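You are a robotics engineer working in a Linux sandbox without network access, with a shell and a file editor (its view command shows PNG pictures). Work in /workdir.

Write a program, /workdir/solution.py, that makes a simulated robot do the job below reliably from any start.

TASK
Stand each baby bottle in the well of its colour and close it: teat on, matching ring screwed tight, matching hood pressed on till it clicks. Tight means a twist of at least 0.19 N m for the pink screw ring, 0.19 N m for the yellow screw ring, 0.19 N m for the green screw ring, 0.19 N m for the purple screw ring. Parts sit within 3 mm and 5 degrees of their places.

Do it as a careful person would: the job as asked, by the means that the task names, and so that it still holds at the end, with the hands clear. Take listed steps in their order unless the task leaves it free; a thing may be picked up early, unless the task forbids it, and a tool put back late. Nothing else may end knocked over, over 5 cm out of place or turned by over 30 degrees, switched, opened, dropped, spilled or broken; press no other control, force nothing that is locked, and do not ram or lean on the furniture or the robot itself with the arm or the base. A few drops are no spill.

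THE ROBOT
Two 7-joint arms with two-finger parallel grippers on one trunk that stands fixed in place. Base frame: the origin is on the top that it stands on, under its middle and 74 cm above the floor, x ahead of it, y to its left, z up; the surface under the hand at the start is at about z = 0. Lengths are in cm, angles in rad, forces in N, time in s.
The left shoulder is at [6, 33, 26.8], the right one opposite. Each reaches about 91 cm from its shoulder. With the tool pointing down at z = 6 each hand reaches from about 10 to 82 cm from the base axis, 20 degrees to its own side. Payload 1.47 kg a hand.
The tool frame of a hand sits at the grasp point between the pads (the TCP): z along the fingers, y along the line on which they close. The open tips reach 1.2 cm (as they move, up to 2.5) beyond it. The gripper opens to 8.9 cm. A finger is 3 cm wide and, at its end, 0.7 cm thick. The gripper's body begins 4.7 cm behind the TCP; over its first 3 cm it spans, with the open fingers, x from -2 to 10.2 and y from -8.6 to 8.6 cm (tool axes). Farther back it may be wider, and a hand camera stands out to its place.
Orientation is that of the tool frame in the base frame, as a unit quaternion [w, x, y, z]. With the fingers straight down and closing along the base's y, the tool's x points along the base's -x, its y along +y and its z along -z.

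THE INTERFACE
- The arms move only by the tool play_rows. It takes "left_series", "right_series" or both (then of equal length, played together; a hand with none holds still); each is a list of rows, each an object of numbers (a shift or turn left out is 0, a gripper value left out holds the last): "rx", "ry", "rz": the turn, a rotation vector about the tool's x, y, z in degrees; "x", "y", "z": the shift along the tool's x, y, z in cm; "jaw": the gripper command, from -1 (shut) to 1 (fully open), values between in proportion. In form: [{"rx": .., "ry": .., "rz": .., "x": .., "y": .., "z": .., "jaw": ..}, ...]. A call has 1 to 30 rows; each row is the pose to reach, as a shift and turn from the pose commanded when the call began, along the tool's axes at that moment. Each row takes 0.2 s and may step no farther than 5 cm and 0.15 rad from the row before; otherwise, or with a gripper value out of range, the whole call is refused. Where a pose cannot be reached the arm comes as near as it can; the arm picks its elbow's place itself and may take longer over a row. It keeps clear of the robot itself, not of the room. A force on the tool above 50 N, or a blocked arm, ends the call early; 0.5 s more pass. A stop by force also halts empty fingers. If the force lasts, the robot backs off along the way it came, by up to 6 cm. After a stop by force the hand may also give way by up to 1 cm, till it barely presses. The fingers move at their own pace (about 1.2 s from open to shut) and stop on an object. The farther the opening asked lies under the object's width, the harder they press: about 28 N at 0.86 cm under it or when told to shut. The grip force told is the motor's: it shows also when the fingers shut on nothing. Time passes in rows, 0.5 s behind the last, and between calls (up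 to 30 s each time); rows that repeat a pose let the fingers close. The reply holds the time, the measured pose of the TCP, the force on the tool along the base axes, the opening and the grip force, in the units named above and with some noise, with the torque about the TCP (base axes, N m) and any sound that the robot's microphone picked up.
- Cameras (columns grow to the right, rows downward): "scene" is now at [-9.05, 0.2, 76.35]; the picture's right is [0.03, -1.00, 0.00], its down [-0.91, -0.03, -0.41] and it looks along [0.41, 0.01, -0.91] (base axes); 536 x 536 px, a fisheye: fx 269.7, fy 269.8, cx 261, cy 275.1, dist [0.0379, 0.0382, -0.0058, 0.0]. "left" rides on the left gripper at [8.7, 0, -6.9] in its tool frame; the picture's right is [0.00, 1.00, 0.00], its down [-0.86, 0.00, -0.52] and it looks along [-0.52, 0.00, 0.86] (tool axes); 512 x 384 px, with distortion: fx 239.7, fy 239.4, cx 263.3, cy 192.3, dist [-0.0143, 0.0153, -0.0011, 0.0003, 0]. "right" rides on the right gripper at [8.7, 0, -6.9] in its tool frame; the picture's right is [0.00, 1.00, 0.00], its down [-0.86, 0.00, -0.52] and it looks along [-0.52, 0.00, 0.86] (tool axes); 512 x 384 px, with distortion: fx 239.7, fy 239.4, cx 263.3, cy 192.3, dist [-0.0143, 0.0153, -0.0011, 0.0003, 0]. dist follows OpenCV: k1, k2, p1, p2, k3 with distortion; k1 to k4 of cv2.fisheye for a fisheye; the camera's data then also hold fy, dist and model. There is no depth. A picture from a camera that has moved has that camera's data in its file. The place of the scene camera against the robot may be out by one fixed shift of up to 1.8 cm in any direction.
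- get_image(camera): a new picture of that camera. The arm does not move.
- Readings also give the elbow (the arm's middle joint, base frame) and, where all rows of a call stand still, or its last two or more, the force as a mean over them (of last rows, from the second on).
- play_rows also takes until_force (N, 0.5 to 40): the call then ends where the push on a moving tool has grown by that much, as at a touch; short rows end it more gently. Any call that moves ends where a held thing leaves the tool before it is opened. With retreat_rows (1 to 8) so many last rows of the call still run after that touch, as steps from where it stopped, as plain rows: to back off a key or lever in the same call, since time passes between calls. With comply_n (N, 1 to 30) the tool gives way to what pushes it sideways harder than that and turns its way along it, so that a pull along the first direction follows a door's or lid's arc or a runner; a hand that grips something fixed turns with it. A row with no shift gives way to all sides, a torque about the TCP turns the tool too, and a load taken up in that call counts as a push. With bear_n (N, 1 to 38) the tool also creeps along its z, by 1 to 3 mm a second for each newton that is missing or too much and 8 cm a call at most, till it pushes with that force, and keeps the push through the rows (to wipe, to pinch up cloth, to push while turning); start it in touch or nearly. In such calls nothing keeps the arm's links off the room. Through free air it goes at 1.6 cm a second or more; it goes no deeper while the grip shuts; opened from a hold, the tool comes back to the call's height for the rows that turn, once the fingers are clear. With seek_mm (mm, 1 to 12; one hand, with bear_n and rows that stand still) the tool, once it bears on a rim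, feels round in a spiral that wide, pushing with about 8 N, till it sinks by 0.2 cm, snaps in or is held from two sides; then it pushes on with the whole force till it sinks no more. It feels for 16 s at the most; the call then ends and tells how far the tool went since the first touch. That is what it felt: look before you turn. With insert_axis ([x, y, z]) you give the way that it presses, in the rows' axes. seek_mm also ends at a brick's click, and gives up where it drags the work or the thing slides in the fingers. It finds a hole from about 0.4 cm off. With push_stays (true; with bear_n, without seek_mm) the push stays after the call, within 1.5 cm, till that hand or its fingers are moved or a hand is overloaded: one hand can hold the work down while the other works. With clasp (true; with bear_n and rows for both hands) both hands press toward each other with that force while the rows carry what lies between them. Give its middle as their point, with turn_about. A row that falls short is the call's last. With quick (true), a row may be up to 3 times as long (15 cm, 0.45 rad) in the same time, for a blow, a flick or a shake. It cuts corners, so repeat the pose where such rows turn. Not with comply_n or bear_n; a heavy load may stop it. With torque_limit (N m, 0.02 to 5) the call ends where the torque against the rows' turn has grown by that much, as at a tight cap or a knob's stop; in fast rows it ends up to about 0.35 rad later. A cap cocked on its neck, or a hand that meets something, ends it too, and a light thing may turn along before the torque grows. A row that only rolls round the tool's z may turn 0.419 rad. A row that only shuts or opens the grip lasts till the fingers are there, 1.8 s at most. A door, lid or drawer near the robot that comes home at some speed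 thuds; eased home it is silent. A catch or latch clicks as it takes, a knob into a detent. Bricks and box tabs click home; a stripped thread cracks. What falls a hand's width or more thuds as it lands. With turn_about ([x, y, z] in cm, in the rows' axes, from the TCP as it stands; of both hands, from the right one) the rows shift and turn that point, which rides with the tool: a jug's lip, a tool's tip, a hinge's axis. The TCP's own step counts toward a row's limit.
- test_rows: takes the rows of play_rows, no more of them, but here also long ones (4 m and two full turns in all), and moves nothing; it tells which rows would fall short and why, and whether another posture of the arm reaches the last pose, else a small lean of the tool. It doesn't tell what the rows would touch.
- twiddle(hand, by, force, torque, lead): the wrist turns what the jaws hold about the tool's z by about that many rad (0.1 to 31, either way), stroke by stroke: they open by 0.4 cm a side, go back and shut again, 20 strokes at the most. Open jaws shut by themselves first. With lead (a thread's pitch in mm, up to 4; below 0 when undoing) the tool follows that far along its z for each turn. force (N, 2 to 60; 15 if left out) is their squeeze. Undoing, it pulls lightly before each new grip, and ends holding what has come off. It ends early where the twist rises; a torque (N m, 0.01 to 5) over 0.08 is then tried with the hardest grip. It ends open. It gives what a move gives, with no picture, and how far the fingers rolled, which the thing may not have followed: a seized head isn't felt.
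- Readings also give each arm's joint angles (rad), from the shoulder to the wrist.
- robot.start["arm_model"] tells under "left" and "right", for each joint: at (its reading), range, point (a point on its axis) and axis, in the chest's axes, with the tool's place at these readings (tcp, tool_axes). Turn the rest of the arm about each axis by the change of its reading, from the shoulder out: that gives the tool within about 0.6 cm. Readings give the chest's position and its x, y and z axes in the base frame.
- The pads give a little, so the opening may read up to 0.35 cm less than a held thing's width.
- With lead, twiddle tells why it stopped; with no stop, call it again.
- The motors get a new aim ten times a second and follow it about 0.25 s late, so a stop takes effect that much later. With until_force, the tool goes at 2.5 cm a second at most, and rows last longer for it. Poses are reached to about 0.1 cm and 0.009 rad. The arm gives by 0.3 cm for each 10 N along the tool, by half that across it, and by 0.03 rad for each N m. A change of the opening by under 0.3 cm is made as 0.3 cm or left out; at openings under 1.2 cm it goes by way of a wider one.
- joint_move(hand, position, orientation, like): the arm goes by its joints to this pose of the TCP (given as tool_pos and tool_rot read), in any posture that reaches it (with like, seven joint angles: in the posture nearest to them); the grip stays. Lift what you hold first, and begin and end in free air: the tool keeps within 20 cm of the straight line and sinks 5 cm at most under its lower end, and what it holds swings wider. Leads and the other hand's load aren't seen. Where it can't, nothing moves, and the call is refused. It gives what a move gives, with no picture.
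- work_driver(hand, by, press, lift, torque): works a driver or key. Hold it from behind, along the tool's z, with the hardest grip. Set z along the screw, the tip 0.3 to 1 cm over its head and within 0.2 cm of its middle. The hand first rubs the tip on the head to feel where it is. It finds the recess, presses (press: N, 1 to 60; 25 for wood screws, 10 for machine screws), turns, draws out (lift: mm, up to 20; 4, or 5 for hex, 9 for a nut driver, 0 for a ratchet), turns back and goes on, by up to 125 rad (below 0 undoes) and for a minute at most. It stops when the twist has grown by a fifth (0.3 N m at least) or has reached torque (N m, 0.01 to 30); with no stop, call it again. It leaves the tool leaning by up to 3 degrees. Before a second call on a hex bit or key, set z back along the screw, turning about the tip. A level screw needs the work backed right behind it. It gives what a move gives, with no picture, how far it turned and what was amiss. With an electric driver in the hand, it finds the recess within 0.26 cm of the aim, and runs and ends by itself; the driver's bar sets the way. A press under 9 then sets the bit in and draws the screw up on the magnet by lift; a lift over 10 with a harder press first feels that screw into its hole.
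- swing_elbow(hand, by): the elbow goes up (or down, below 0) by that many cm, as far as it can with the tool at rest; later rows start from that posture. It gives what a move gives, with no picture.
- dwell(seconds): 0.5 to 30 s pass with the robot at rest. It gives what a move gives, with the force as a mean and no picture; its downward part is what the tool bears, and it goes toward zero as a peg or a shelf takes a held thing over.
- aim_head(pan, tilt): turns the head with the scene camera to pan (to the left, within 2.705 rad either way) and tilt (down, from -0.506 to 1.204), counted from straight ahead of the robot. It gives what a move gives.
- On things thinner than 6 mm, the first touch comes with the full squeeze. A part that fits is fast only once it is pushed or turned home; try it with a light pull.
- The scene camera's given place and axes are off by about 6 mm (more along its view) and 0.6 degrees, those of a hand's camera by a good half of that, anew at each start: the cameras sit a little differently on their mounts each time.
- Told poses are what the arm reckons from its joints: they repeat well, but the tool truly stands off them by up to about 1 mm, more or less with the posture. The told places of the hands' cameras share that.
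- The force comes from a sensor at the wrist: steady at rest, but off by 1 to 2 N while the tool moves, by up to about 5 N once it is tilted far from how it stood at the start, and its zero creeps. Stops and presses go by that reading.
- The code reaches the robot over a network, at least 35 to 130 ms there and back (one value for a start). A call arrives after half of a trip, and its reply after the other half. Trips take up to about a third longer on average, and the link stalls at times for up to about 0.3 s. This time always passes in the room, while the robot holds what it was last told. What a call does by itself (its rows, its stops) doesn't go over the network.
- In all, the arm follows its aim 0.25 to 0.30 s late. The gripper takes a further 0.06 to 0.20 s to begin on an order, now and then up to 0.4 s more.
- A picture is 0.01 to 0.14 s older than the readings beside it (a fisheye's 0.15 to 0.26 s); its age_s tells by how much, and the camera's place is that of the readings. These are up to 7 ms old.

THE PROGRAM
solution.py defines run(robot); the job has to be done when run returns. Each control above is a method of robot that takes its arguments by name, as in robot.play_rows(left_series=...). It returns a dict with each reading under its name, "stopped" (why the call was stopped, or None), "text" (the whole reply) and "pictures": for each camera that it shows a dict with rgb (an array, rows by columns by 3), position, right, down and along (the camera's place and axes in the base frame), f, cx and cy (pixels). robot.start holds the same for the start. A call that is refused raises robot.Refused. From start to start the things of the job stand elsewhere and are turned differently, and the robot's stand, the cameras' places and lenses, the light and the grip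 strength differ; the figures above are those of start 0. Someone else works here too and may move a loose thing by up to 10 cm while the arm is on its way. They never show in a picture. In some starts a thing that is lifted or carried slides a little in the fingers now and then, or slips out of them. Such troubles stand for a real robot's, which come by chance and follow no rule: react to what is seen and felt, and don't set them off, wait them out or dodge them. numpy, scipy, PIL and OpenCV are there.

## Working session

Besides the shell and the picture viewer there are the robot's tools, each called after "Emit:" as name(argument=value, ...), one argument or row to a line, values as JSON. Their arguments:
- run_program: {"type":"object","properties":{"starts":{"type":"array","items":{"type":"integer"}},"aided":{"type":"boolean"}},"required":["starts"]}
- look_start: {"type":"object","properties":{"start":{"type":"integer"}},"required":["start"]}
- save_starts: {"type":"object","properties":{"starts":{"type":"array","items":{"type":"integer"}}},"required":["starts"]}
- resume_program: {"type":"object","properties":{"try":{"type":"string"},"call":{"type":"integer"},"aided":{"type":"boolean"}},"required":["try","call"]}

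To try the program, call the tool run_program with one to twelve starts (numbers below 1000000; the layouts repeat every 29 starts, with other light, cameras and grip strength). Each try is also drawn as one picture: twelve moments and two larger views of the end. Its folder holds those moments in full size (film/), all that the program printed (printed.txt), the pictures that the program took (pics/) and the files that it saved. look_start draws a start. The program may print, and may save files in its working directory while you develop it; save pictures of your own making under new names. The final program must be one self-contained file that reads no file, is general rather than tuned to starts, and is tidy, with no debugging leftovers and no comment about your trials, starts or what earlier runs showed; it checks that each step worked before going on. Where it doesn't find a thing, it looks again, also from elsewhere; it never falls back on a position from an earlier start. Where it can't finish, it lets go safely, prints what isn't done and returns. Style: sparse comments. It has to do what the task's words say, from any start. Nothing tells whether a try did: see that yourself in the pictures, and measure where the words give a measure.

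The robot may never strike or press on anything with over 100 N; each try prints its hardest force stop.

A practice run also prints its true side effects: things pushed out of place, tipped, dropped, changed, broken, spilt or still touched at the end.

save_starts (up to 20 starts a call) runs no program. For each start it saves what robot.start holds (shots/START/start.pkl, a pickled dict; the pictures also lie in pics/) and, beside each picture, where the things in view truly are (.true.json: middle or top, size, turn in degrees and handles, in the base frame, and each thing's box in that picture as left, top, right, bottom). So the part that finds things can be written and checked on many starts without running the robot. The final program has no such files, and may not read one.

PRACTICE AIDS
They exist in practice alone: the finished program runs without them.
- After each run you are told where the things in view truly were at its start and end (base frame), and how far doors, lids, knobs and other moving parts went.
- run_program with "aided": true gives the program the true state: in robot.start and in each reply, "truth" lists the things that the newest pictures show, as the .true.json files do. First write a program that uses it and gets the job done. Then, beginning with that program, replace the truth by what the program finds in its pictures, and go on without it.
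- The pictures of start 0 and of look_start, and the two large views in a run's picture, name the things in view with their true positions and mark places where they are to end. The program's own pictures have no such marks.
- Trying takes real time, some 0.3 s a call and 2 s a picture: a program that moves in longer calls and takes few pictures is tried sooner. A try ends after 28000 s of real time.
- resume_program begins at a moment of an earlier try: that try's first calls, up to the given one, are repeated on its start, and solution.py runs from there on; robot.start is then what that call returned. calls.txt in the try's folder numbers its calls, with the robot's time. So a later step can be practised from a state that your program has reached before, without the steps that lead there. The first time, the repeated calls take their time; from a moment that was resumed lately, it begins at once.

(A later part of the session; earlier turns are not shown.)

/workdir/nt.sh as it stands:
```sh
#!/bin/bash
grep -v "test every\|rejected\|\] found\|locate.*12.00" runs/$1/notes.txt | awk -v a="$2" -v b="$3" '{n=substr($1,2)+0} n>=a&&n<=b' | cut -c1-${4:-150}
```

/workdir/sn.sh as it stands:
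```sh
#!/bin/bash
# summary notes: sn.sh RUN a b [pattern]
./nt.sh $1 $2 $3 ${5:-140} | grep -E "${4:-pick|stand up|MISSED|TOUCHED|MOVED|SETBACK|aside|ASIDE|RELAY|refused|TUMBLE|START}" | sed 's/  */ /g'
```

Emit:
run_program(
  starts=[0,1,4,12,13,14,16,17,18,19],
  aided=true,
)

```text
start 0: the program ran to its end; ended at 2185 s after 1234 calls; force stops 0; side effects: mamila purple ring on the floor; picture: runs/036_start0/film.png
truly, at the start (base frame, cm): pink baby bottle middle [52.7, -27.6, 5.8], turned 43.0 degrees; bottle teat middle [21.4, 38.7, 2.2], turned -135.0 degrees; yellow baby bottle middle [32.6, 26.2, 5.8], turned -28.0 degrees; bottle teat middle [18.7, -21.4, 2.2], turned -134.0 degrees; green baby bottle middle [9.5, -11.4, 5.8], turned 1.0 degrees; bottle teat middle [33.0, -10.7, 2.2], turned -52.0 degrees; purple baby bottle middle [41.8, 19.4, 5.8], turned 0.0 degrees; bottle teat middle [8.3, 18.9, 2.2], turned 135.0 degrees; pink screw ring middle [35.6, -20.5, 0.9], turned 109.0 degrees; pink bottle hood middle [32.7, 14.9, 2.3], turned -77.0 degrees; yellow screw ring middle [30.2, -42.7, 0.9], turned 113.0 degrees; yellow bottle hood middle [42.4, 6.7, 2.3], turned -77.0 degrees; green screw ring middle [34.3, 2.3, 0.9], turned -90.0 degrees; green bottle hood middle [42.3, -48.3, 2.3], turned 76.0 degrees; purple screw ring middle [17.9, 28.8, 0.9], turned 16.0 degrees; purple bottle hood middle [43.0, -3.4, 2.3], turned -75.0 degrees
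truly, at the end (base frame, cm): pink baby bottle middle [25.0, 13.1, 6.6], turned -23.0 degrees; yellow baby bottle middle [25.0, 4.4, 6.6], turned -173.0 degrees; bottle teat middle [25.0, -13.2, 14.1], turned -118.0 degrees; green baby bottle middle [25.1, -4.4, 6.6], turned -170.0 degrees; purple baby bottle middle [25.0, -13.3, 6.6], turned -50.0 degrees; pink screw ring middle [25.0, 13.1, 12.1], turned -177.0 degrees; pink bottle hood middle [25.0, 13.1, 14.8], turned -96.0 degrees; yellow screw ring middle [25.0, 4.4, 12.1], turned -123.0 degrees; yellow bottle hood middle [25.0, 4.4, 14.8], turned -105.0 degrees; green bottle hood middle [23.4, -4.2, 14.7], turned 140.0 degrees; purple screw ring middle [-75.2, 43.7, -71.2], turned 157.0 degrees; purple bottle hood middle [43.0, -3.4, 2.3], turned -75.0 degrees
Setback: the green bottle did not get there: None
Setback: the teat did not get there: None
Setback: the purple ring did not get there: None
Setback: no ring was found
Setback: the green hood did not get there: None
Setback: the hood does not click
Setback: no ring was found
Setback: no ring was found
Setback: no ring was found
Setback: the hood does not click
Setback: the hood does not click
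Setback: the hood does not click
pink: done
yellow: done
green: not done: hood clicked on
purple: not done: ring screwed tight, hood clicked on

start 1: the program ran to its end; ended at 1772 s after 972 calls; force stops 0; side effects: none; picture: runs/036_start1/film.png
truly, at the start (base frame, cm): pink baby bottle middle [11.1, -10.6, 5.8], turned 98.0 degrees; yellow baby bottle middle [42.2, 45.2, 5.8], turned 25.0 degrees; bottle teat middle [33.7, 23.3, 2.2], turned -136.0 degrees; green baby bottle middle [17.0, 1.1, 5.8], turned -21.0 degrees; bottle teat middle [33.5, -41.6, 2.2], turned 81.0 degrees; purple baby bottle middle [32.6, 34.2, 5.8], turned -133.0 degrees; bottle teat middle [9.7, 15.7, 2.2], turned 38.0 degrees; pink screw ring middle [9.7, -19.6, 0.9], turned 75.0 degrees; pink bottle hood middle [41.1, 10.0, 2.3], turned -151.0 degrees; yellow screw ring middle [36.7, -12.8, 0.9], turned 175.0 degrees; yellow bottle hood middle [28.6, 56.8, 2.3], turned -163.0 degrees; green screw ring middle [42.5, 24.1, 0.9], turned -41.0 degrees; green bottle hood middle [46.9, -21.3, 2.3], turned -86.0 degrees; purple screw ring middle [25.4, 44.7, 0.9], turned -178.0 degrees; purple bottle hood middle [35.2, 0.2, 2.3], turned -167.0 degrees; leaflet middle [59.3, 9.3, 13.3], turned -94.0 degrees
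truly, at the end (base frame, cm): pink baby bottle middle [25.1, 23.2, 6.6], turned -43.0 degrees; yellow baby bottle middle [25.1, 14.4, 6.6], turned -167.0 degrees; green baby bottle middle [25.1, 5.5, 6.6], turned -82.0 degrees; bottle teat middle [25.2, 5.5, 14.1], turned 118.0 degrees; purple baby bottle middle [25.1, -3.3, 6.6], turned 27.0 degrees; pink screw ring middle [25.1, 23.2, 12.2], turned 56.0 degrees; pink bottle hood middle [25.1, 23.2, 14.8], turned -134.0 degrees; yellow screw ring middle [25.1, 14.4, 12.2], turned -92.0 degrees; yellow bottle hood middle [25.1, 14.4, 14.8], turned 105.0 degrees; green screw ring middle [25.1, 5.5, 12.1], turned 21.0 degrees; green bottle hood middle [25.1, 5.5, 14.8], turned -35.0 degrees; purple screw ring middle [25.1, -3.3, 12.1], turned 144.0 degrees; purple bottle hood middle [25.1, -3.3, 14.8], turned -175.0 degrees; leaflet middle [59.3, 9.3, 13.3], turned -94.0 degrees
Setback: the green bottle did not get there: None
Setback: the green bottle is not in its place
Setback: the green bottle is not in its place
Setback: the pink ring did not get there: None
Setback: the pink hood did not get there: None
Setback: the teat did not get there: None
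pink: done
yellow: done
green: done
purple: done

start 4: the program ran to its end; ended at 1202 s after 579 calls; force stops 0; side effects: none; picture: runs/036_start4/film.png
truly, at the start (base frame, cm): pink baby bottle middle [42.9, 5.1, 5.8], turned -95.0 degrees; bottle teat middle [42.8, 60.2, 2.2], turned -124.0 degrees; yellow baby bottle middle [17.8, 19.7, 5.8], turned 134.0 degrees; bottle teat middle [45.6, 24.1, 2.2], turned -173.0 degrees; green baby bottle middle [35.3, -16.0, 5.8], turned -113.0 degrees; bottle teat middle [18.2, -2.6, 2.2], turned 132.0 degrees; purple baby bottle middle [36.7, 41.4, 5.8], turned -57.0 degrees; bottle teat middle [37.3, 19.6, 2.2], turned 177.0 degrees; pink screw ring middle [44.8, -12.9, 0.9], turned 113.0 degrees; pink bottle hood middle [19.0, 44.5, 2.3], turned 139.0 degrees; yellow screw ring middle [12.4, -13.4, 0.9], turned -151.0 degrees; yellow bottle hood middle [44.7, 51.4, 2.3], turned 26.0 degrees; green screw ring middle [33.4, 55.3, 0.9], turned 7.0 degrees; green bottle hood middle [36.8, -30.5, 2.3], turned 21.0 degrees; purple bottle hood middle [34.8, 1.2, 2.3], turned 177.0 degrees; leaflet middle [61.8, 23.9, 13.3], turned -84.0 degrees
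truly, at the end (base frame, cm): pink baby bottle middle [25.1, 33.3, 6.6], turned -96.0 degrees; yellow baby bottle middle [7.5, 23.3, 2.6], turned -89.0 degrees; green baby bottle middle [25.1, 15.5, 6.6], turned -137.0 degrees; bottle teat middle [18.2, -2.6, 2.2], turned 132.0 degrees; purple baby bottle middle [25.0, 6.6, 6.6], turned 101.0 degrees; pink screw ring middle [25.1, 33.3, 12.2], turned -145.0 degrees; pink bottle hood middle [25.1, 33.3, 14.8], turned 104.0 degrees; yellow screw ring middle [12.4, -13.4, 0.9], turned -151.0 degrees; yellow bottle hood middle [44.7, 51.4, 2.3], turned 26.0 degrees; green screw ring middle [25.1, 15.5, 12.2], turned -11.0 degrees; green bottle hood middle [25.1, 15.5, 14.8], turned 77.0 degrees; purple screw ring middle [25.0, 6.6, 12.2], turned 79.0 degrees; purple bottle hood middle [25.0, 6.6, 14.8], turned -165.0 degrees
Setback: the yellow bottle did not get there: None
Setback: the yellow bottle is out of reach
Setback: the yellow bottle is out of reach
Setback: the green ring did not get there: None
Setback: the yellow bottle is out of reach
Setback: the yellow bottle is out of reach
Setback: the yellow bottle is out of reach
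pink: done
yellow: not done: bottle in its well, teat on, ring screwed tight, hood clicked on
green: done
purple: done

start 12: the program ran to its end; ended at 1547 s after 719 calls; force stops 0; side effects: none; picture: runs/036_start12/film.png
truly, at the start (base frame, cm): pink baby bottle middle [43.9, -10.2, 5.8], turned -138.0 degrees; bottle teat middle [24.8, 43.4, 2.2], turned 91.0 degrees; yellow baby bottle middle [48.0, 28.8, 5.8], turned 179.0 degrees; bottle teat middle [51.8, -34.7, 2.2], turned -155.0 degrees; green baby bottle middle [33.3, -33.7, 5.8], turned -154.0 degrees; bottle teat middle [19.5, -38.6, 2.2], turned 114.0 degrees; purple baby bottle middle [42.5, 3.9, 5.8], turned 76.0 degrees; bottle teat middle [13.7, 14.6, 2.2], turned -169.0 degrees; pink screw ring middle [28.3, -24.9, 0.9], turned -101.0 degrees; pink bottle hood middle [37.9, 15.7, 2.3], turned 169.0 degrees; yellow screw ring middle [33.8, -1.5, 0.9], turned -177.0 degrees; yellow bottle hood middle [34.6, 27.9, 2.3], turned 103.0 degrees; green screw ring middle [34.5, 6.7, 0.9], turned 96.0 degrees; green bottle hood middle [43.1, -46.5, 2.3], turned -10.0 degrees; purple screw ring middle [16.4, 23.5, 0.9], turned -69.0 degrees; purple bottle hood middle [41.8, -22.8, 2.3], turned 163.0 degrees
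truly, at the end (base frame, cm): pink baby bottle middle [38.1, 12.0, 2.6], turned 87.0 degrees; yellow baby bottle middle [25.0, 4.5, 6.6], turned 11.0 degrees; green baby bottle middle [25.1, -4.5, 6.6], turned 132.0 degrees; bottle teat middle [34.5, -36.6, 1.3], turned -162.0 degrees; purple baby bottle middle [25.1, -13.1, 6.6], turned -47.0 degrees; pink screw ring middle [28.8, -25.1, 0.9], turned -101.0 degrees; pink bottle hood middle [37.7, 17.6, 2.3], turned 165.0 degrees; yellow screw ring middle [25.0, 4.5, 12.1], turned -128.0 degrees; yellow bottle hood middle [25.0, 4.5, 14.8], turned 54.0 degrees; green bottle hood middle [25.1, -4.5, 14.8], turned 66.0 degrees; purple screw ring middle [25.1, -13.1, 12.1], turned -51.0 degrees; purple bottle hood middle [25.1, -13.1, 14.8], turned 95.0 degrees
Setback: the pink bottle did not get there: None
Setback: the pink bottle is out of reach
Setback: the pink bottle is out of reach
Setback: the teat did not get there: None
Setback: the yellow ring did not get there: None
Setback: the purple hood did not get there: None
Setback: the pink bottle is out of reach
Setback: the pink bottle is out of reach
Setback: the pink bottle is out of reach
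pink: not done: bottle in its well, teat on, ring screwed tight, hood clicked on
yellow: done
green: done
purple: done

start 13: the program ran to its end; ended at 1660 s after 853 calls; force stops 0; side effects: none; picture: runs/036_start13/film.png
truly, at the start (base frame, cm): pink baby bottle middle [37.5, 12.2, 5.8], turned 27.0 degrees; bottle teat middle [39.8, 41.1, 2.2], turned -10.0 degrees; yellow baby bottle middle [42.3, 29.8, 5.8], turned -158.0 degrees; bottle teat middle [39.2, -12.4, 2.2], turned -139.0 degrees; green baby bottle middle [30.1, -16.8, 5.8], turned 56.0 degrees; bottle teat middle [32.2, -7.8, 2.2], turned -100.0 degrees; purple baby bottle middle [32.0, 26.2, 5.8], turned -108.0 degrees; bottle teat middle [31.1, 33.3, 2.2], turned 92.0 degrees; pink screw ring middle [42.6, -42.0, 0.9], turned -141.0 degrees; pink bottle hood middle [6.7, 21.6, 2.3], turned -138.0 degrees; yellow screw ring middle [23.2, -27.0, 0.9], turned -170.0 degrees; yellow bottle hood middle [51.4, 44.6, 2.3], turned 48.0 degrees; green screw ring middle [41.5, -1.2, 0.9], turned 89.0 degrees; green bottle hood middle [44.2, -24.1, 2.3], turned -21.0 degrees; purple screw ring middle [20.2, 44.1, 0.9], turned -51.0 degrees; purple bottle hood middle [17.8, -14.7, 2.3], turned 74.0 degrees
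truly, at the end (base frame, cm): pink baby bottle middle [25.1, 23.3, 6.6], turned -71.0 degrees; yellow baby bottle middle [25.1, 14.3, 6.6], turned 25.0 degrees; green baby bottle middle [25.0, 5.5, 6.6], turned -77.0 degrees; purple baby bottle middle [25.0, -3.2, 6.6], turned 69.0 degrees; pink screw ring middle [25.1, 23.3, 12.1], turned 22.0 degrees; pink bottle hood middle [25.1, 23.3, 14.8], turned -87.0 degrees; yellow screw ring middle [25.1, 14.3, 12.1], turned -106.0 degrees; yellow bottle hood middle [25.1, 14.3, 14.8], turned -15.0 degrees; green screw ring middle [25.0, 5.5, 12.1], turned 146.0 degrees; green bottle hood middle [25.0, 5.5, 14.8], turned 35.0 degrees; purple screw ring middle [25.0, -3.2, 12.1], turned -111.0 degrees; purple bottle hood middle [25.0, -3.2, 14.8], turned 106.0 degrees
Setback: the purple bottle did not get there: None
Setback: the teat did not get there: None
Setback: the purple ring did not get there: None
Setback: the yellow hood did not get there: stopped in row 6 (left hand): the held thing left the tool; the commanded pose is now the measured one
Setback: the green hood did not get there: None
pink: done
yellow: done
green: done
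purple: done

start 14: the program ran to its end; ended at 1767 s after 1146 calls; force stops 0; side effects: none; picture: runs/036_start14/film.png
truly, at the start (base frame, cm): pink baby bottle middle [46.2, -12.8, 5.8], turned -83.0 degrees; bottle teat middle [39.5, 40.9, 2.2], turned -178.0 degrees; yellow baby bottle middle [19.6, 35.7, 5.8], turned -140.0 degrees; bottle teat middle [8.1, -9.9, 2.2], turned 71.0 degrees; green baby bottle middle [17.6, -6.2, 5.8], turned -145.0 degrees; bottle teat middle [6.0, -18.1, 2.2], turned -2.0 degrees; purple baby bottle middle [35.2, -9.0, 5.8], turned -80.0 degrees; bottle teat middle [34.3, -31.1, 2.2], turned 122.0 degrees; pink screw ring middle [44.2, -34.2, 0.9], turned 164.0 degrees; pink bottle hood middle [35.1, 13.2, 2.3], turned -51.0 degrees; yellow screw ring middle [34.4, -42.9, 0.9], turned 94.0 degrees; yellow bottle hood middle [38.2, 29.4, 2.3], turned 71.0 degrees; green screw ring middle [32.7, 3.4, 0.9], turned -90.0 degrees; green bottle hood middle [24.2, -39.0, 2.3], turned 99.0 degrees; purple screw ring middle [30.1, 41.0, 0.9], turned 85.0 degrees; purple bottle hood middle [35.2, -20.9, 2.3], turned 169.0 degrees
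truly, at the end (base frame, cm): pink baby bottle middle [25.0, 13.3, 6.6], turned 148.0 degrees; yellow baby bottle middle [25.1, 4.5, 6.6], turned 42.0 degrees; green baby bottle middle [27.9, -36.2, 2.7], turned -84.0 degrees; purple baby bottle middle [25.1, -13.2, 6.6], turned 132.0 degrees; bottle teat middle [34.3, -31.1, 2.2], turned 122.0 degrees; pink screw ring middle [25.0, 13.3, 12.2], turned 162.0 degrees; pink bottle hood middle [25.0, 13.3, 14.8], turned -74.0 degrees; yellow screw ring middle [25.1, 4.5, 12.1], turned -114.0 degrees; yellow bottle hood middle [25.1, 4.5, 14.8], turned 15.0 degrees; green screw ring middle [32.7, 3.4, 0.9], turned -90.0 degrees; green bottle hood middle [14.0, -43.0, 2.3], turned 154.0 degrees; purple screw ring middle [25.1, -13.2, 12.1], turned 47.0 degrees; purple bottle hood middle [25.1, -13.2, 14.8], turned 163.0 degrees
Setback: the green bottle did not get there: None
Setback: the green bottle could not be stood up
Setback: the green bottle could not be stood up
Setback: the purple ring did not get there: None
Setback: the pink hood did not get there: None
Setback: the green bottle could not be stood up
Setback: the green bottle could not be stood up
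Setback: the green bottle could not be stood up
pink: done
yellow: done
green: not done: bottle in its well, teat on, ring screwed tight, hood clicked on
purple: done

start 16: the program ran to its end; ended at 1417 s after 653 calls; force stops 0; side effects: none; picture: runs/036_start16/film.png
truly, at the start (base frame, cm): pink baby bottle middle [18.0, 10.5, 5.8], turned -10.0 degrees; bottle teat middle [43.6, 35.3, 2.2], turned 134.0 degrees; yellow baby bottle middle [16.3, 25.0, 5.8], turned 14.0 degrees; bottle teat middle [46.3, -6.5, 2.2], turned 4.0 degrees; green baby bottle middle [42.1, 5.8, 5.8], turned -79.0 degrees; bottle teat middle [26.1, -13.4, 2.2], turned -85.0 degrees; purple baby bottle middle [40.8, 54.8, 5.8], turned 67.0 degrees; bottle teat middle [42.3, 17.1, 2.2], turned 149.0 degrees; pink screw ring middle [36.5, -8.7, 0.9], turned -140.0 degrees; pink bottle hood middle [34.8, 25.2, 2.3], turned -177.0 degrees; yellow screw ring middle [37.9, -20.3, 0.9], turned 173.0 degrees; green screw ring middle [34.6, 45.7, 0.9], turned 45.0 degrees; green bottle hood middle [26.3, -30.5, 2.3], turned -135.0 degrees; purple bottle hood middle [12.4, -10.1, 2.3], turned -27.0 degrees; leaflet middle [60.5, 24.1, 13.3], turned -84.0 degrees
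truly, at the end (base frame, cm): pink baby bottle middle [25.1, 33.3, 6.6], turned -78.0 degrees; yellow baby bottle middle [12.3, 23.5, 2.6], turned -73.0 degrees; green baby bottle middle [25.1, 15.5, 6.6], turned 162.0 degrees; purple baby bottle middle [25.1, 6.9, 6.6], turned -146.0 degrees; pink screw ring middle [25.1, 33.3, 12.1], turned -3.0 degrees; pink bottle hood middle [25.1, 33.3, 14.8], turned -156.0 degrees; yellow screw ring middle [37.9, -20.3, 0.9], turned 173.0 degrees; yellow bottle hood middle [8.3, 49.4, 2.3], turned 2.0 degrees; green screw ring middle [25.1, 15.5, 12.1], turned 19.0 degrees; green bottle hood middle [25.1, 15.5, 14.8], turned -177.0 degrees; purple screw ring middle [25.1, 6.9, 12.1], turned 158.0 degrees; purple bottle hood middle [25.1, 6.9, 14.8], turned -6.0 degrees
Setback: the yellow bottle did not get there: None
Setback: the yellow bottle is out of reach
Setback: the yellow bottle is out of reach
Setback: the pink ring did not get there: None
Setback: the green hood did not get there: None
Setback: the yellow bottle is out of reach
Setback: the yellow bottle is out of reach
Setback: the yellow bottle is out of reach
pink: done
yellow: not done: bottle in its well, teat on, ring screwed tight, hood clicked on
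green: done
purple: done

start 17: the program did not end by itself; ended at 810 s after 489 calls; force stops 0; side effects: none; picture: runs/036_start17/film.png
truly, at the start (base frame, cm): pink baby bottle middle [39.7, -60.7, 5.8], turned -7.0 degrees; bottle teat middle [29.1, 20.5, 2.2], turned 169.0 degrees; yellow baby bottle middle [44.7, 18.3, 5.8], turned -148.0 degrees; bottle teat middle [39.4, -12.7, 2.2], turned -127.0 degrees; bottle teat middle [27.4, -34.0, 2.2], turned 42.0 degrees; purple baby bottle middle [17.9, -14.5, 5.8], turned 98.0 degrees; bottle teat middle [10.4, -9.3, 2.2], turned -61.0 degrees; pink screw ring middle [40.4, -35.9, 0.9], turned -92.0 degrees; pink bottle hood middle [36.8, 5.0, 2.3], turned 85.0 degrees; yellow screw ring middle [38.8, -50.4, 0.9], turned 7.0 degrees; yellow bottle hood middle [42.2, 32.7, 2.3], turned 11.0 degrees; green screw ring middle [11.9, 3.0, 0.9], turned 38.0 degrees; green bottle hood middle [20.0, -37.9, 2.3], turned 86.0 degrees; purple screw ring middle [18.1, 19.4, 0.9], turned 66.0 degrees; purple bottle hood middle [38.7, -23.9, 2.3], turned -59.0 degrees; leaflet middle [59.2, -10.0, 13.3], turned -92.0 degrees
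truly, at the end (base frame, cm): pink baby bottle middle [25.1, 3.3, 6.6], turned 85.0 degrees; bottle teat middle [25.4, 2.7, 14.0], turned -49.0 degrees; yellow baby bottle middle [25.0, -5.5, 6.6], turned 173.0 degrees; bottle teat middle [25.1, -14.3, 14.1], turned -136.0 degrees; green baby bottle middle [25.1, -14.3, 6.6], turned -28.0 degrees; bottle teat middle [27.4, -34.0, 2.2], turned 42.0 degrees; purple baby bottle middle [12.7, -12.5, 2.6], turned -77.0 degrees; bottle teat middle [25.0, -5.5, 14.1], turned -41.0 degrees; pink screw ring middle [24.6, 3.2, 15.6], turned -32.0 degrees; pink bottle hood middle [36.8, 5.0, 2.3], turned 85.0 degrees; yellow screw ring middle [38.8, -50.4, 0.9], turned 7.0 degrees; yellow bottle hood middle [42.2, 32.7, 2.3], turned 11.0 degrees; green screw ring middle [11.9, 3.0, 0.9], turned 38.0 degrees; green bottle hood middle [20.0, -37.9, 2.3], turned 86.0 degrees; purple bottle hood middle [38.7, -23.9, 2.3], turned -59.0 degrees
Setback: the purple bottle did not get there: None
Setback: no bottle was found
Setback: no bottle was found
Setback: the teat did not get there: None
Setback: the pink ring did not get there: None

start 18: the program did not end by itself; ended at 1006 s after 537 calls; force stops 0; side effects: none; picture: runs/036_start18/film.png
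truly, at the start (base frame, cm): pink baby bottle middle [44.8, -5.7, 5.8], turned -159.0 degrees; bottle teat middle [44.6, 31.2, 2.2], turned 102.0 degrees; bottle teat middle [15.7, 7.2, 2.2], turned 160.0 degrees; green baby bottle middle [27.0, -12.2, 5.8], turned -151.0 degrees; bottle teat middle [32.0, -2.6, 2.2], turned -14.0 degrees; purple baby bottle middle [42.5, 46.6, 5.8], turned -170.0 degrees; bottle teat middle [46.3, 16.9, 2.2], turned 82.0 degrees; pink screw ring middle [43.5, 6.7, 0.9], turned 53.0 degrees; pink bottle hood middle [33.1, 38.6, 2.3], turned 87.0 degrees; yellow screw ring middle [17.0, -20.3, 0.9], turned 40.0 degrees; yellow bottle hood middle [31.3, 50.9, 2.3], turned -65.0 degrees; green screw ring middle [34.6, 16.3, 0.9], turned 165.0 degrees; green bottle hood middle [38.8, -19.5, 2.3], turned -115.0 degrees; purple bottle hood middle [36.5, 27.4, 2.3], turned 17.0 degrees; leaflet middle [62.3, 13.0, 13.3], turned -84.0 degrees
truly, at the end (base frame, cm): pink baby bottle middle [25.1, 33.3, 6.6], turned -168.0 degrees; bottle teat middle [25.1, 33.4, 14.1], turned -86.0 degrees; yellow baby bottle middle [25.1, 24.3, 6.6], turned -137.0 degrees; bottle teat middle [25.2, 24.4, 14.1], turned 82.0 degrees; green baby bottle middle [25.1, 15.6, 6.6], turned 86.0 degrees; bottle teat middle [25.0, 15.5, 14.1], turned -129.0 degrees; purple baby bottle middle [36.1, 31.8, 2.7], turned 77.0 degrees; bottle teat middle [49.4, 11.5, 1.3], turned -66.0 degrees; pink screw ring middle [25.1, 33.3, 12.1], turned 144.0 degrees; pink bottle hood middle [75.7, 56.9, 2.7], turned 66.0 degrees; yellow screw ring middle [25.1, 24.3, 12.1], turned 43.0 degrees; yellow bottle hood middle [31.3, 50.9, 2.3], turned -65.0 degrees; green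 screw ring middle [25.1, 15.6, 12.2], turned -128.0 degrees; green bottle hood middle [38.8, -19.5, 2.3], turned -115.0 degrees; purple screw ring middle [12.7, 57.8, 0.9], turned 127.0 degrees; purple bottle hood middle [35.7, 26.0, 2.3], turned 29.0 degrees
Setback: the purple bottle did not get there: None
Setback: the purple bottle is out of reach
Setback: the purple bottle is out of reach
Setback: the teat did not get there: None
Setback: the green ring did not get there: None
Setback: the pink hood did not get there: None

start 19: the program ran to its end; ended at 2429 s after 1346 calls; force stops 0; side effects: none; picture: runs/036_start19/film.png
truly, at the start (base frame, cm): pink baby bottle middle [43.3, -44.3, 5.8], turned -114.0 degrees; bottle teat middle [44.9, 17.7, 2.2], turned -123.0 degrees; yellow baby bottle middle [42.1, 8.6, 5.8], turned 48.0 degrees; bottle teat middle [42.7, -3.2, 2.2], turned 33.0 degrees; green baby bottle middle [26.9, -40.8, 5.8], turned -51.0 degrees; bottle teat middle [46.0, -55.7, 2.2], turned -169.0 degrees; purple baby bottle middle [6.5, 23.2, 5.8], turned 2.0 degrees; bottle teat middle [42.1, -11.3, 2.2], turned 113.0 degrees; pink screw ring middle [31.2, -59.5, 0.9], turned 144.0 degrees; pink bottle hood middle [10.2, 3.4, 2.3], turned -42.0 degrees; yellow screw ring middle [8.5, -22.5, 0.9], turned 28.0 degrees; yellow bottle hood middle [22.2, 16.4, 2.3], turned 53.0 degrees; green screw ring middle [43.5, -30.7, 0.9], turned 113.0 degrees; green bottle hood middle [34.2, -29.4, 2.3], turned 178.0 degrees; purple screw ring middle [31.2, 24.8, 0.9], turned -167.0 degrees; purple bottle hood middle [33.8, -9.0, 2.3], turned -1.0 degrees
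truly, at the end (base frame, cm): pink baby bottle middle [25.1, 3.3, 6.6], turned -166.0 degrees; yellow baby bottle middle [24.9, -5.6, 6.6], turned -81.0 degrees; green baby bottle middle [25.1, -14.4, 6.6], turned -112.0 degrees; purple baby bottle middle [24.9, -23.3, 6.6], turned -52.0 degrees; pink screw ring middle [25.1, 3.3, 12.2], turned -59.0 degrees; pink bottle hood middle [25.1, 3.3, 14.8], turned -84.0 degrees; yellow screw ring middle [24.9, -5.6, 12.1], turned 65.0 degrees; yellow bottle hood middle [26.6, -5.2, 14.7], turned 51.0 degrees; green screw ring middle [25.1, -14.4, 12.1], turned -163.0 degrees; green bottle hood middle [25.1, -14.4, 14.8], turned -105.0 degrees; purple screw ring middle [24.9, -23.3, 12.1], turned -153.0 degrees; purple bottle hood middle [24.9, -23.3, 14.8], turned -24.0 degrees
Setback: the purple bottle did not get there: None
Setback: the teat did not get there: None
Setback: the pink ring did not get there: None
Setback: the pink hood did not get there: None
Setback: the pink hood is not in its place
Setback: the right hand fell short
Setback: there is no way to take the yellow hood to its place
Setback: the hood does not click
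Setback: the hood does not click
Setback: the hood does not click
Setback: the hood does not click
pink: done
yellow: not done: hood clicked on
green: done
purple: done
```

```bash
cd /workdir; for s in 17 18; do ls runs/036_start$s; cat runs/036_start$s/printed.txt | tail -5; tail -4 runs/036_start$s/live.txt | cut -c1-200; tail -2 runs/036_start$s/calls.txt; done; free -g; ls -la --time-style=full-iso runs/036_start*/film.png
```

```text
calls.txt
film
film.png
live.txt
pics
printed.txt
solution.py
Setback: the purple bottle did not get there: None
Setback: no bottle was found
Setback: no bottle was found
Setback: the teat did not get there: None
Setback: the pink ring did not get there: None
[476] ways (([-0.98 -0.19  0.  ], 0.56), ([-0.98 -0.19  0.  ], 0.56), ([-0.97 -0.23  0.  ], 0.53))
[476] found purple bottle [ 18.38 -11.19   2.7 ] [-0.98 -0.19  0.  ] 0.94
[476]   rejected purple bottle [  2.77 -14.57   2.7 ] [0.97 0.26 0.  ] 0.30
[476] missing ((ring, pink))
488 810.3 s joint_move
489 810.3 s get_image
calls.txt
film
film.png
live.txt
pics
printed.txt
solution.py
Setback: the purple bottle is out of reach
Setback: the purple bottle is out of reach
Setback: the teat did not get there: None
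Setback: the green ring did not get there: None
Setback: the pink hood did not get there: None
[520]   rejected purple hood [33.57 25.48  2.72] [0.97 0.26 0.  ] 0.98
[520]   rejected purple bottle [26.27 34.07  2.7 ] [ 0.97 -0.26  0.  ] 0.39
[520]   rejected teat [51.38 12.26  2.2 ] [-0.88  0.24 -0.41] 0.20
[520] missing ((hood, pink))
536 1006.0 s joint_move
537 1006.1 s get_image
               total        used        free      shared  buff/cache   available
Mem:               3           0           3           0           0           3
Swap:              0           0           0
-rw-r--r-- 1 agent agent 1139500 1970-01-01 00:00:00.000000000 +0000 runs/036_start0/film.png
-rw-r--r-- 1 agent agent 1283232 1970-01-01 00:00:00.000000000 +0000 runs/036_start1/film.png
-rw-r--r-- 1 agent agent 1113380 1970-01-01 00:00:00.000000000 +0000 runs/036_start12/film.png
-rw-r--r-- 1 agent agent 1234122 1970-01-01 00:00:00.000000000 +0000 runs/036_start13/film.png
-rw-r--r-- 1 agent agent 1212739 1970-01-01 00:00:00.000000000 +0000 runs/036_start14/film.png
-rw-r--r-- 1 agent agent 1156972 1970-01-01 00:00:00.000000000 +0000 runs/036_start16/film.png
-rw-r--r-- 1 agent agent 1220219 1970-01-01 00:00:00.000000000 +0000 runs/036_start17/film.png
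-rw-r--r-- 1 agent agent 1200889 1970-01-01 00:00:00.000000000 +0000 runs/036_start18/film.png
-rw-r--r-- 1 agent agent 1224851 1970-01-01 00:00:00.000000000 +0000 runs/036_start19/film.png
-rw-r--r-- 1 agent agent 1115035 1970-01-01 00:00:00.000000000 +0000 runs/036_start4/film.png
```

```bash
cd /workdir && dmesg 2>/dev/null | tail -5; cat /sys/fs/cgroup/memory.events 2>/dev/null; for s in 14 1 ; do echo "== $s"; ./sn.sh 036_start$s 0 2000 "DROP|pick .*bottle|stand up|MISSED|TOUCHED|SETBACK|RELAY|refused|FELT|check.*xx" 190 | head -48; done
```

```text
== 14
[48] pick pink bottle [0. 0. 1.] left lean 0.00 fold 0 cost 0.52
[67] pick yellow bottle [0. 0. 1.] left lean 16.00 fold 0 cost 3.24
[88] pick green bottle [0. 0. 1.] left lean 0.00 fold 0 cost 0.00
[98] DROP green bottle [19.84 -5.5 5.97]
[100] SETBACK the green bottle did not get there: None 
[119] pick green bottle [-0.99 0.11 0. ] right lean 2.00 fold 0 cost 5.32
[127] RELAY green bottle
[132] stand up green bottle lean 60.00 of 91.95 cost 5.29 10.35 [ 49.51 -47.56 8.52]
[154] pick green bottle [ 0.74 -0.67 0. ] right lean 2.00 fold 0 cost 7.12
[162] RELAY green bottle
[165] refused it found no way there; nothing moved
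[169] stand up green bottle lean 60.00 of 92.29 cost 5.34 10.47 [ 53.28 -45.99 8.44]
[191] pick green bottle [0.99 0.13 0. ] right lean -5.00 fold 0 cost 1.97
[199] RELAY green bottle
[204] stand up green bottle lean 60.00 of 85.06 cost 5.34 7.95 [ 53.22 -46. 8.54]
[242] pick green bottle [1. 0.02 0. ] right lean 16.00 fold 1 cost 5.65
[249] RELAY green bottle
[252] refused it found no way there; nothing moved
[253] refused it found no way there; nothing moved
[254] refused it found no way there; nothing moved
[255] refused it found no way there; nothing moved
[256] refused it found no way there; nothing moved
[257] refused it found no way there; nothing moved
[258] refused it found no way there; nothing moved
[259] refused it found no way there; nothing moved
[260] refused it found no way there; nothing moved
[261] refused it found no way there; nothing moved
[262] refused it found no way there; nothing moved
[263] refused it found no way there; nothing moved
[264] refused it found no way there; nothing moved
[265] refused it found no way there; nothing moved
[266] refused it found no way there; nothing moved
[267] refused it found no way there; nothing moved
[268] refused it found no way there; nothing moved
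[269] refused it found no way there; nothing moved
[270] refused it found no way there; nothing moved
[271] refused it found no way there; nothing moved
[272] refused it found no way there; nothing moved
[273] refused it found no way there; nothing moved
[274] refused it found no way there; nothing moved
[275] refused it found no way there; nothing moved
[275] SETBACK the green bottle could not be stood up 
[276] refused it found no way there; nothing moved
[277] refused it found no way there; nothing moved
[278] refused it found no way there; nothing moved
[279] refused it found no way there; nothing moved
[280] refused it found no way there; nothing moved
[281] refused it found no way there; nothing moved
== 1
[50] pick pink bottle [0. 0. 1.] left lean 8.00 fold 0 cost 0.79
[70] pick yellow bottle [0. 0. 1.] left lean 0.00 fold 0 cost 0.00
[91] pick green bottle [0. 0. 1.] left lean 0.00 fold 0 cost 0.03
[102] DROP green bottle at seat [24.68 5.61 4.38]
[104] SETBACK the green bottle did not get there: None 
[159] FELT green bottle 5.12
[170] FELT green bottle 4.65
[177] SETBACK the green bottle is not in its place 
[230] FELT green bottle 4.99
[245] SETBACK the green bottle is not in its place 
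[294] pick purple bottle [0. 0. 1.] left lean 0.00 fold 0 cost 0.60
[370] refused it found no way there; nothing moved
[388] DROP pink ring at seat [24.9 23.05 17.23]
[390] SETBACK the pink ring did not get there: None 
[444] FELT pink ring 5.52
[455] FELT pink ring 5.55
[610] DROP pink hood [41.01 10.29 17.55]
[612] SETBACK the pink hood did not get there: None 
[710] pick green bottle [-0.42 -0.91 0. ] left lean 2.00 fold 0 cost 3.72
[719] RELAY green bottle
[724] stand up green bottle lean -84.00 of -87.84 cost 8.04 3.34 [38. 1.14 8.24]
[746] pick green bottle [0. 0. 1.] right lean 0.00 fold 0 cost 0.07
[774] DROP teat [ 39.41 -15.06 14.81]
[776] SETBACK the teat did not get there: None 
[803] RELAY teat
[808] stand up teat lean 46.00 of 60.22 cost 4.01 2.52 [ 38.5 -10.64 4.56]
[837] RELAY teat
[842] stand up teat lean -66.00 of -76.93 cost 6.61 1.72 [38.48 -0.66 2.91]
```

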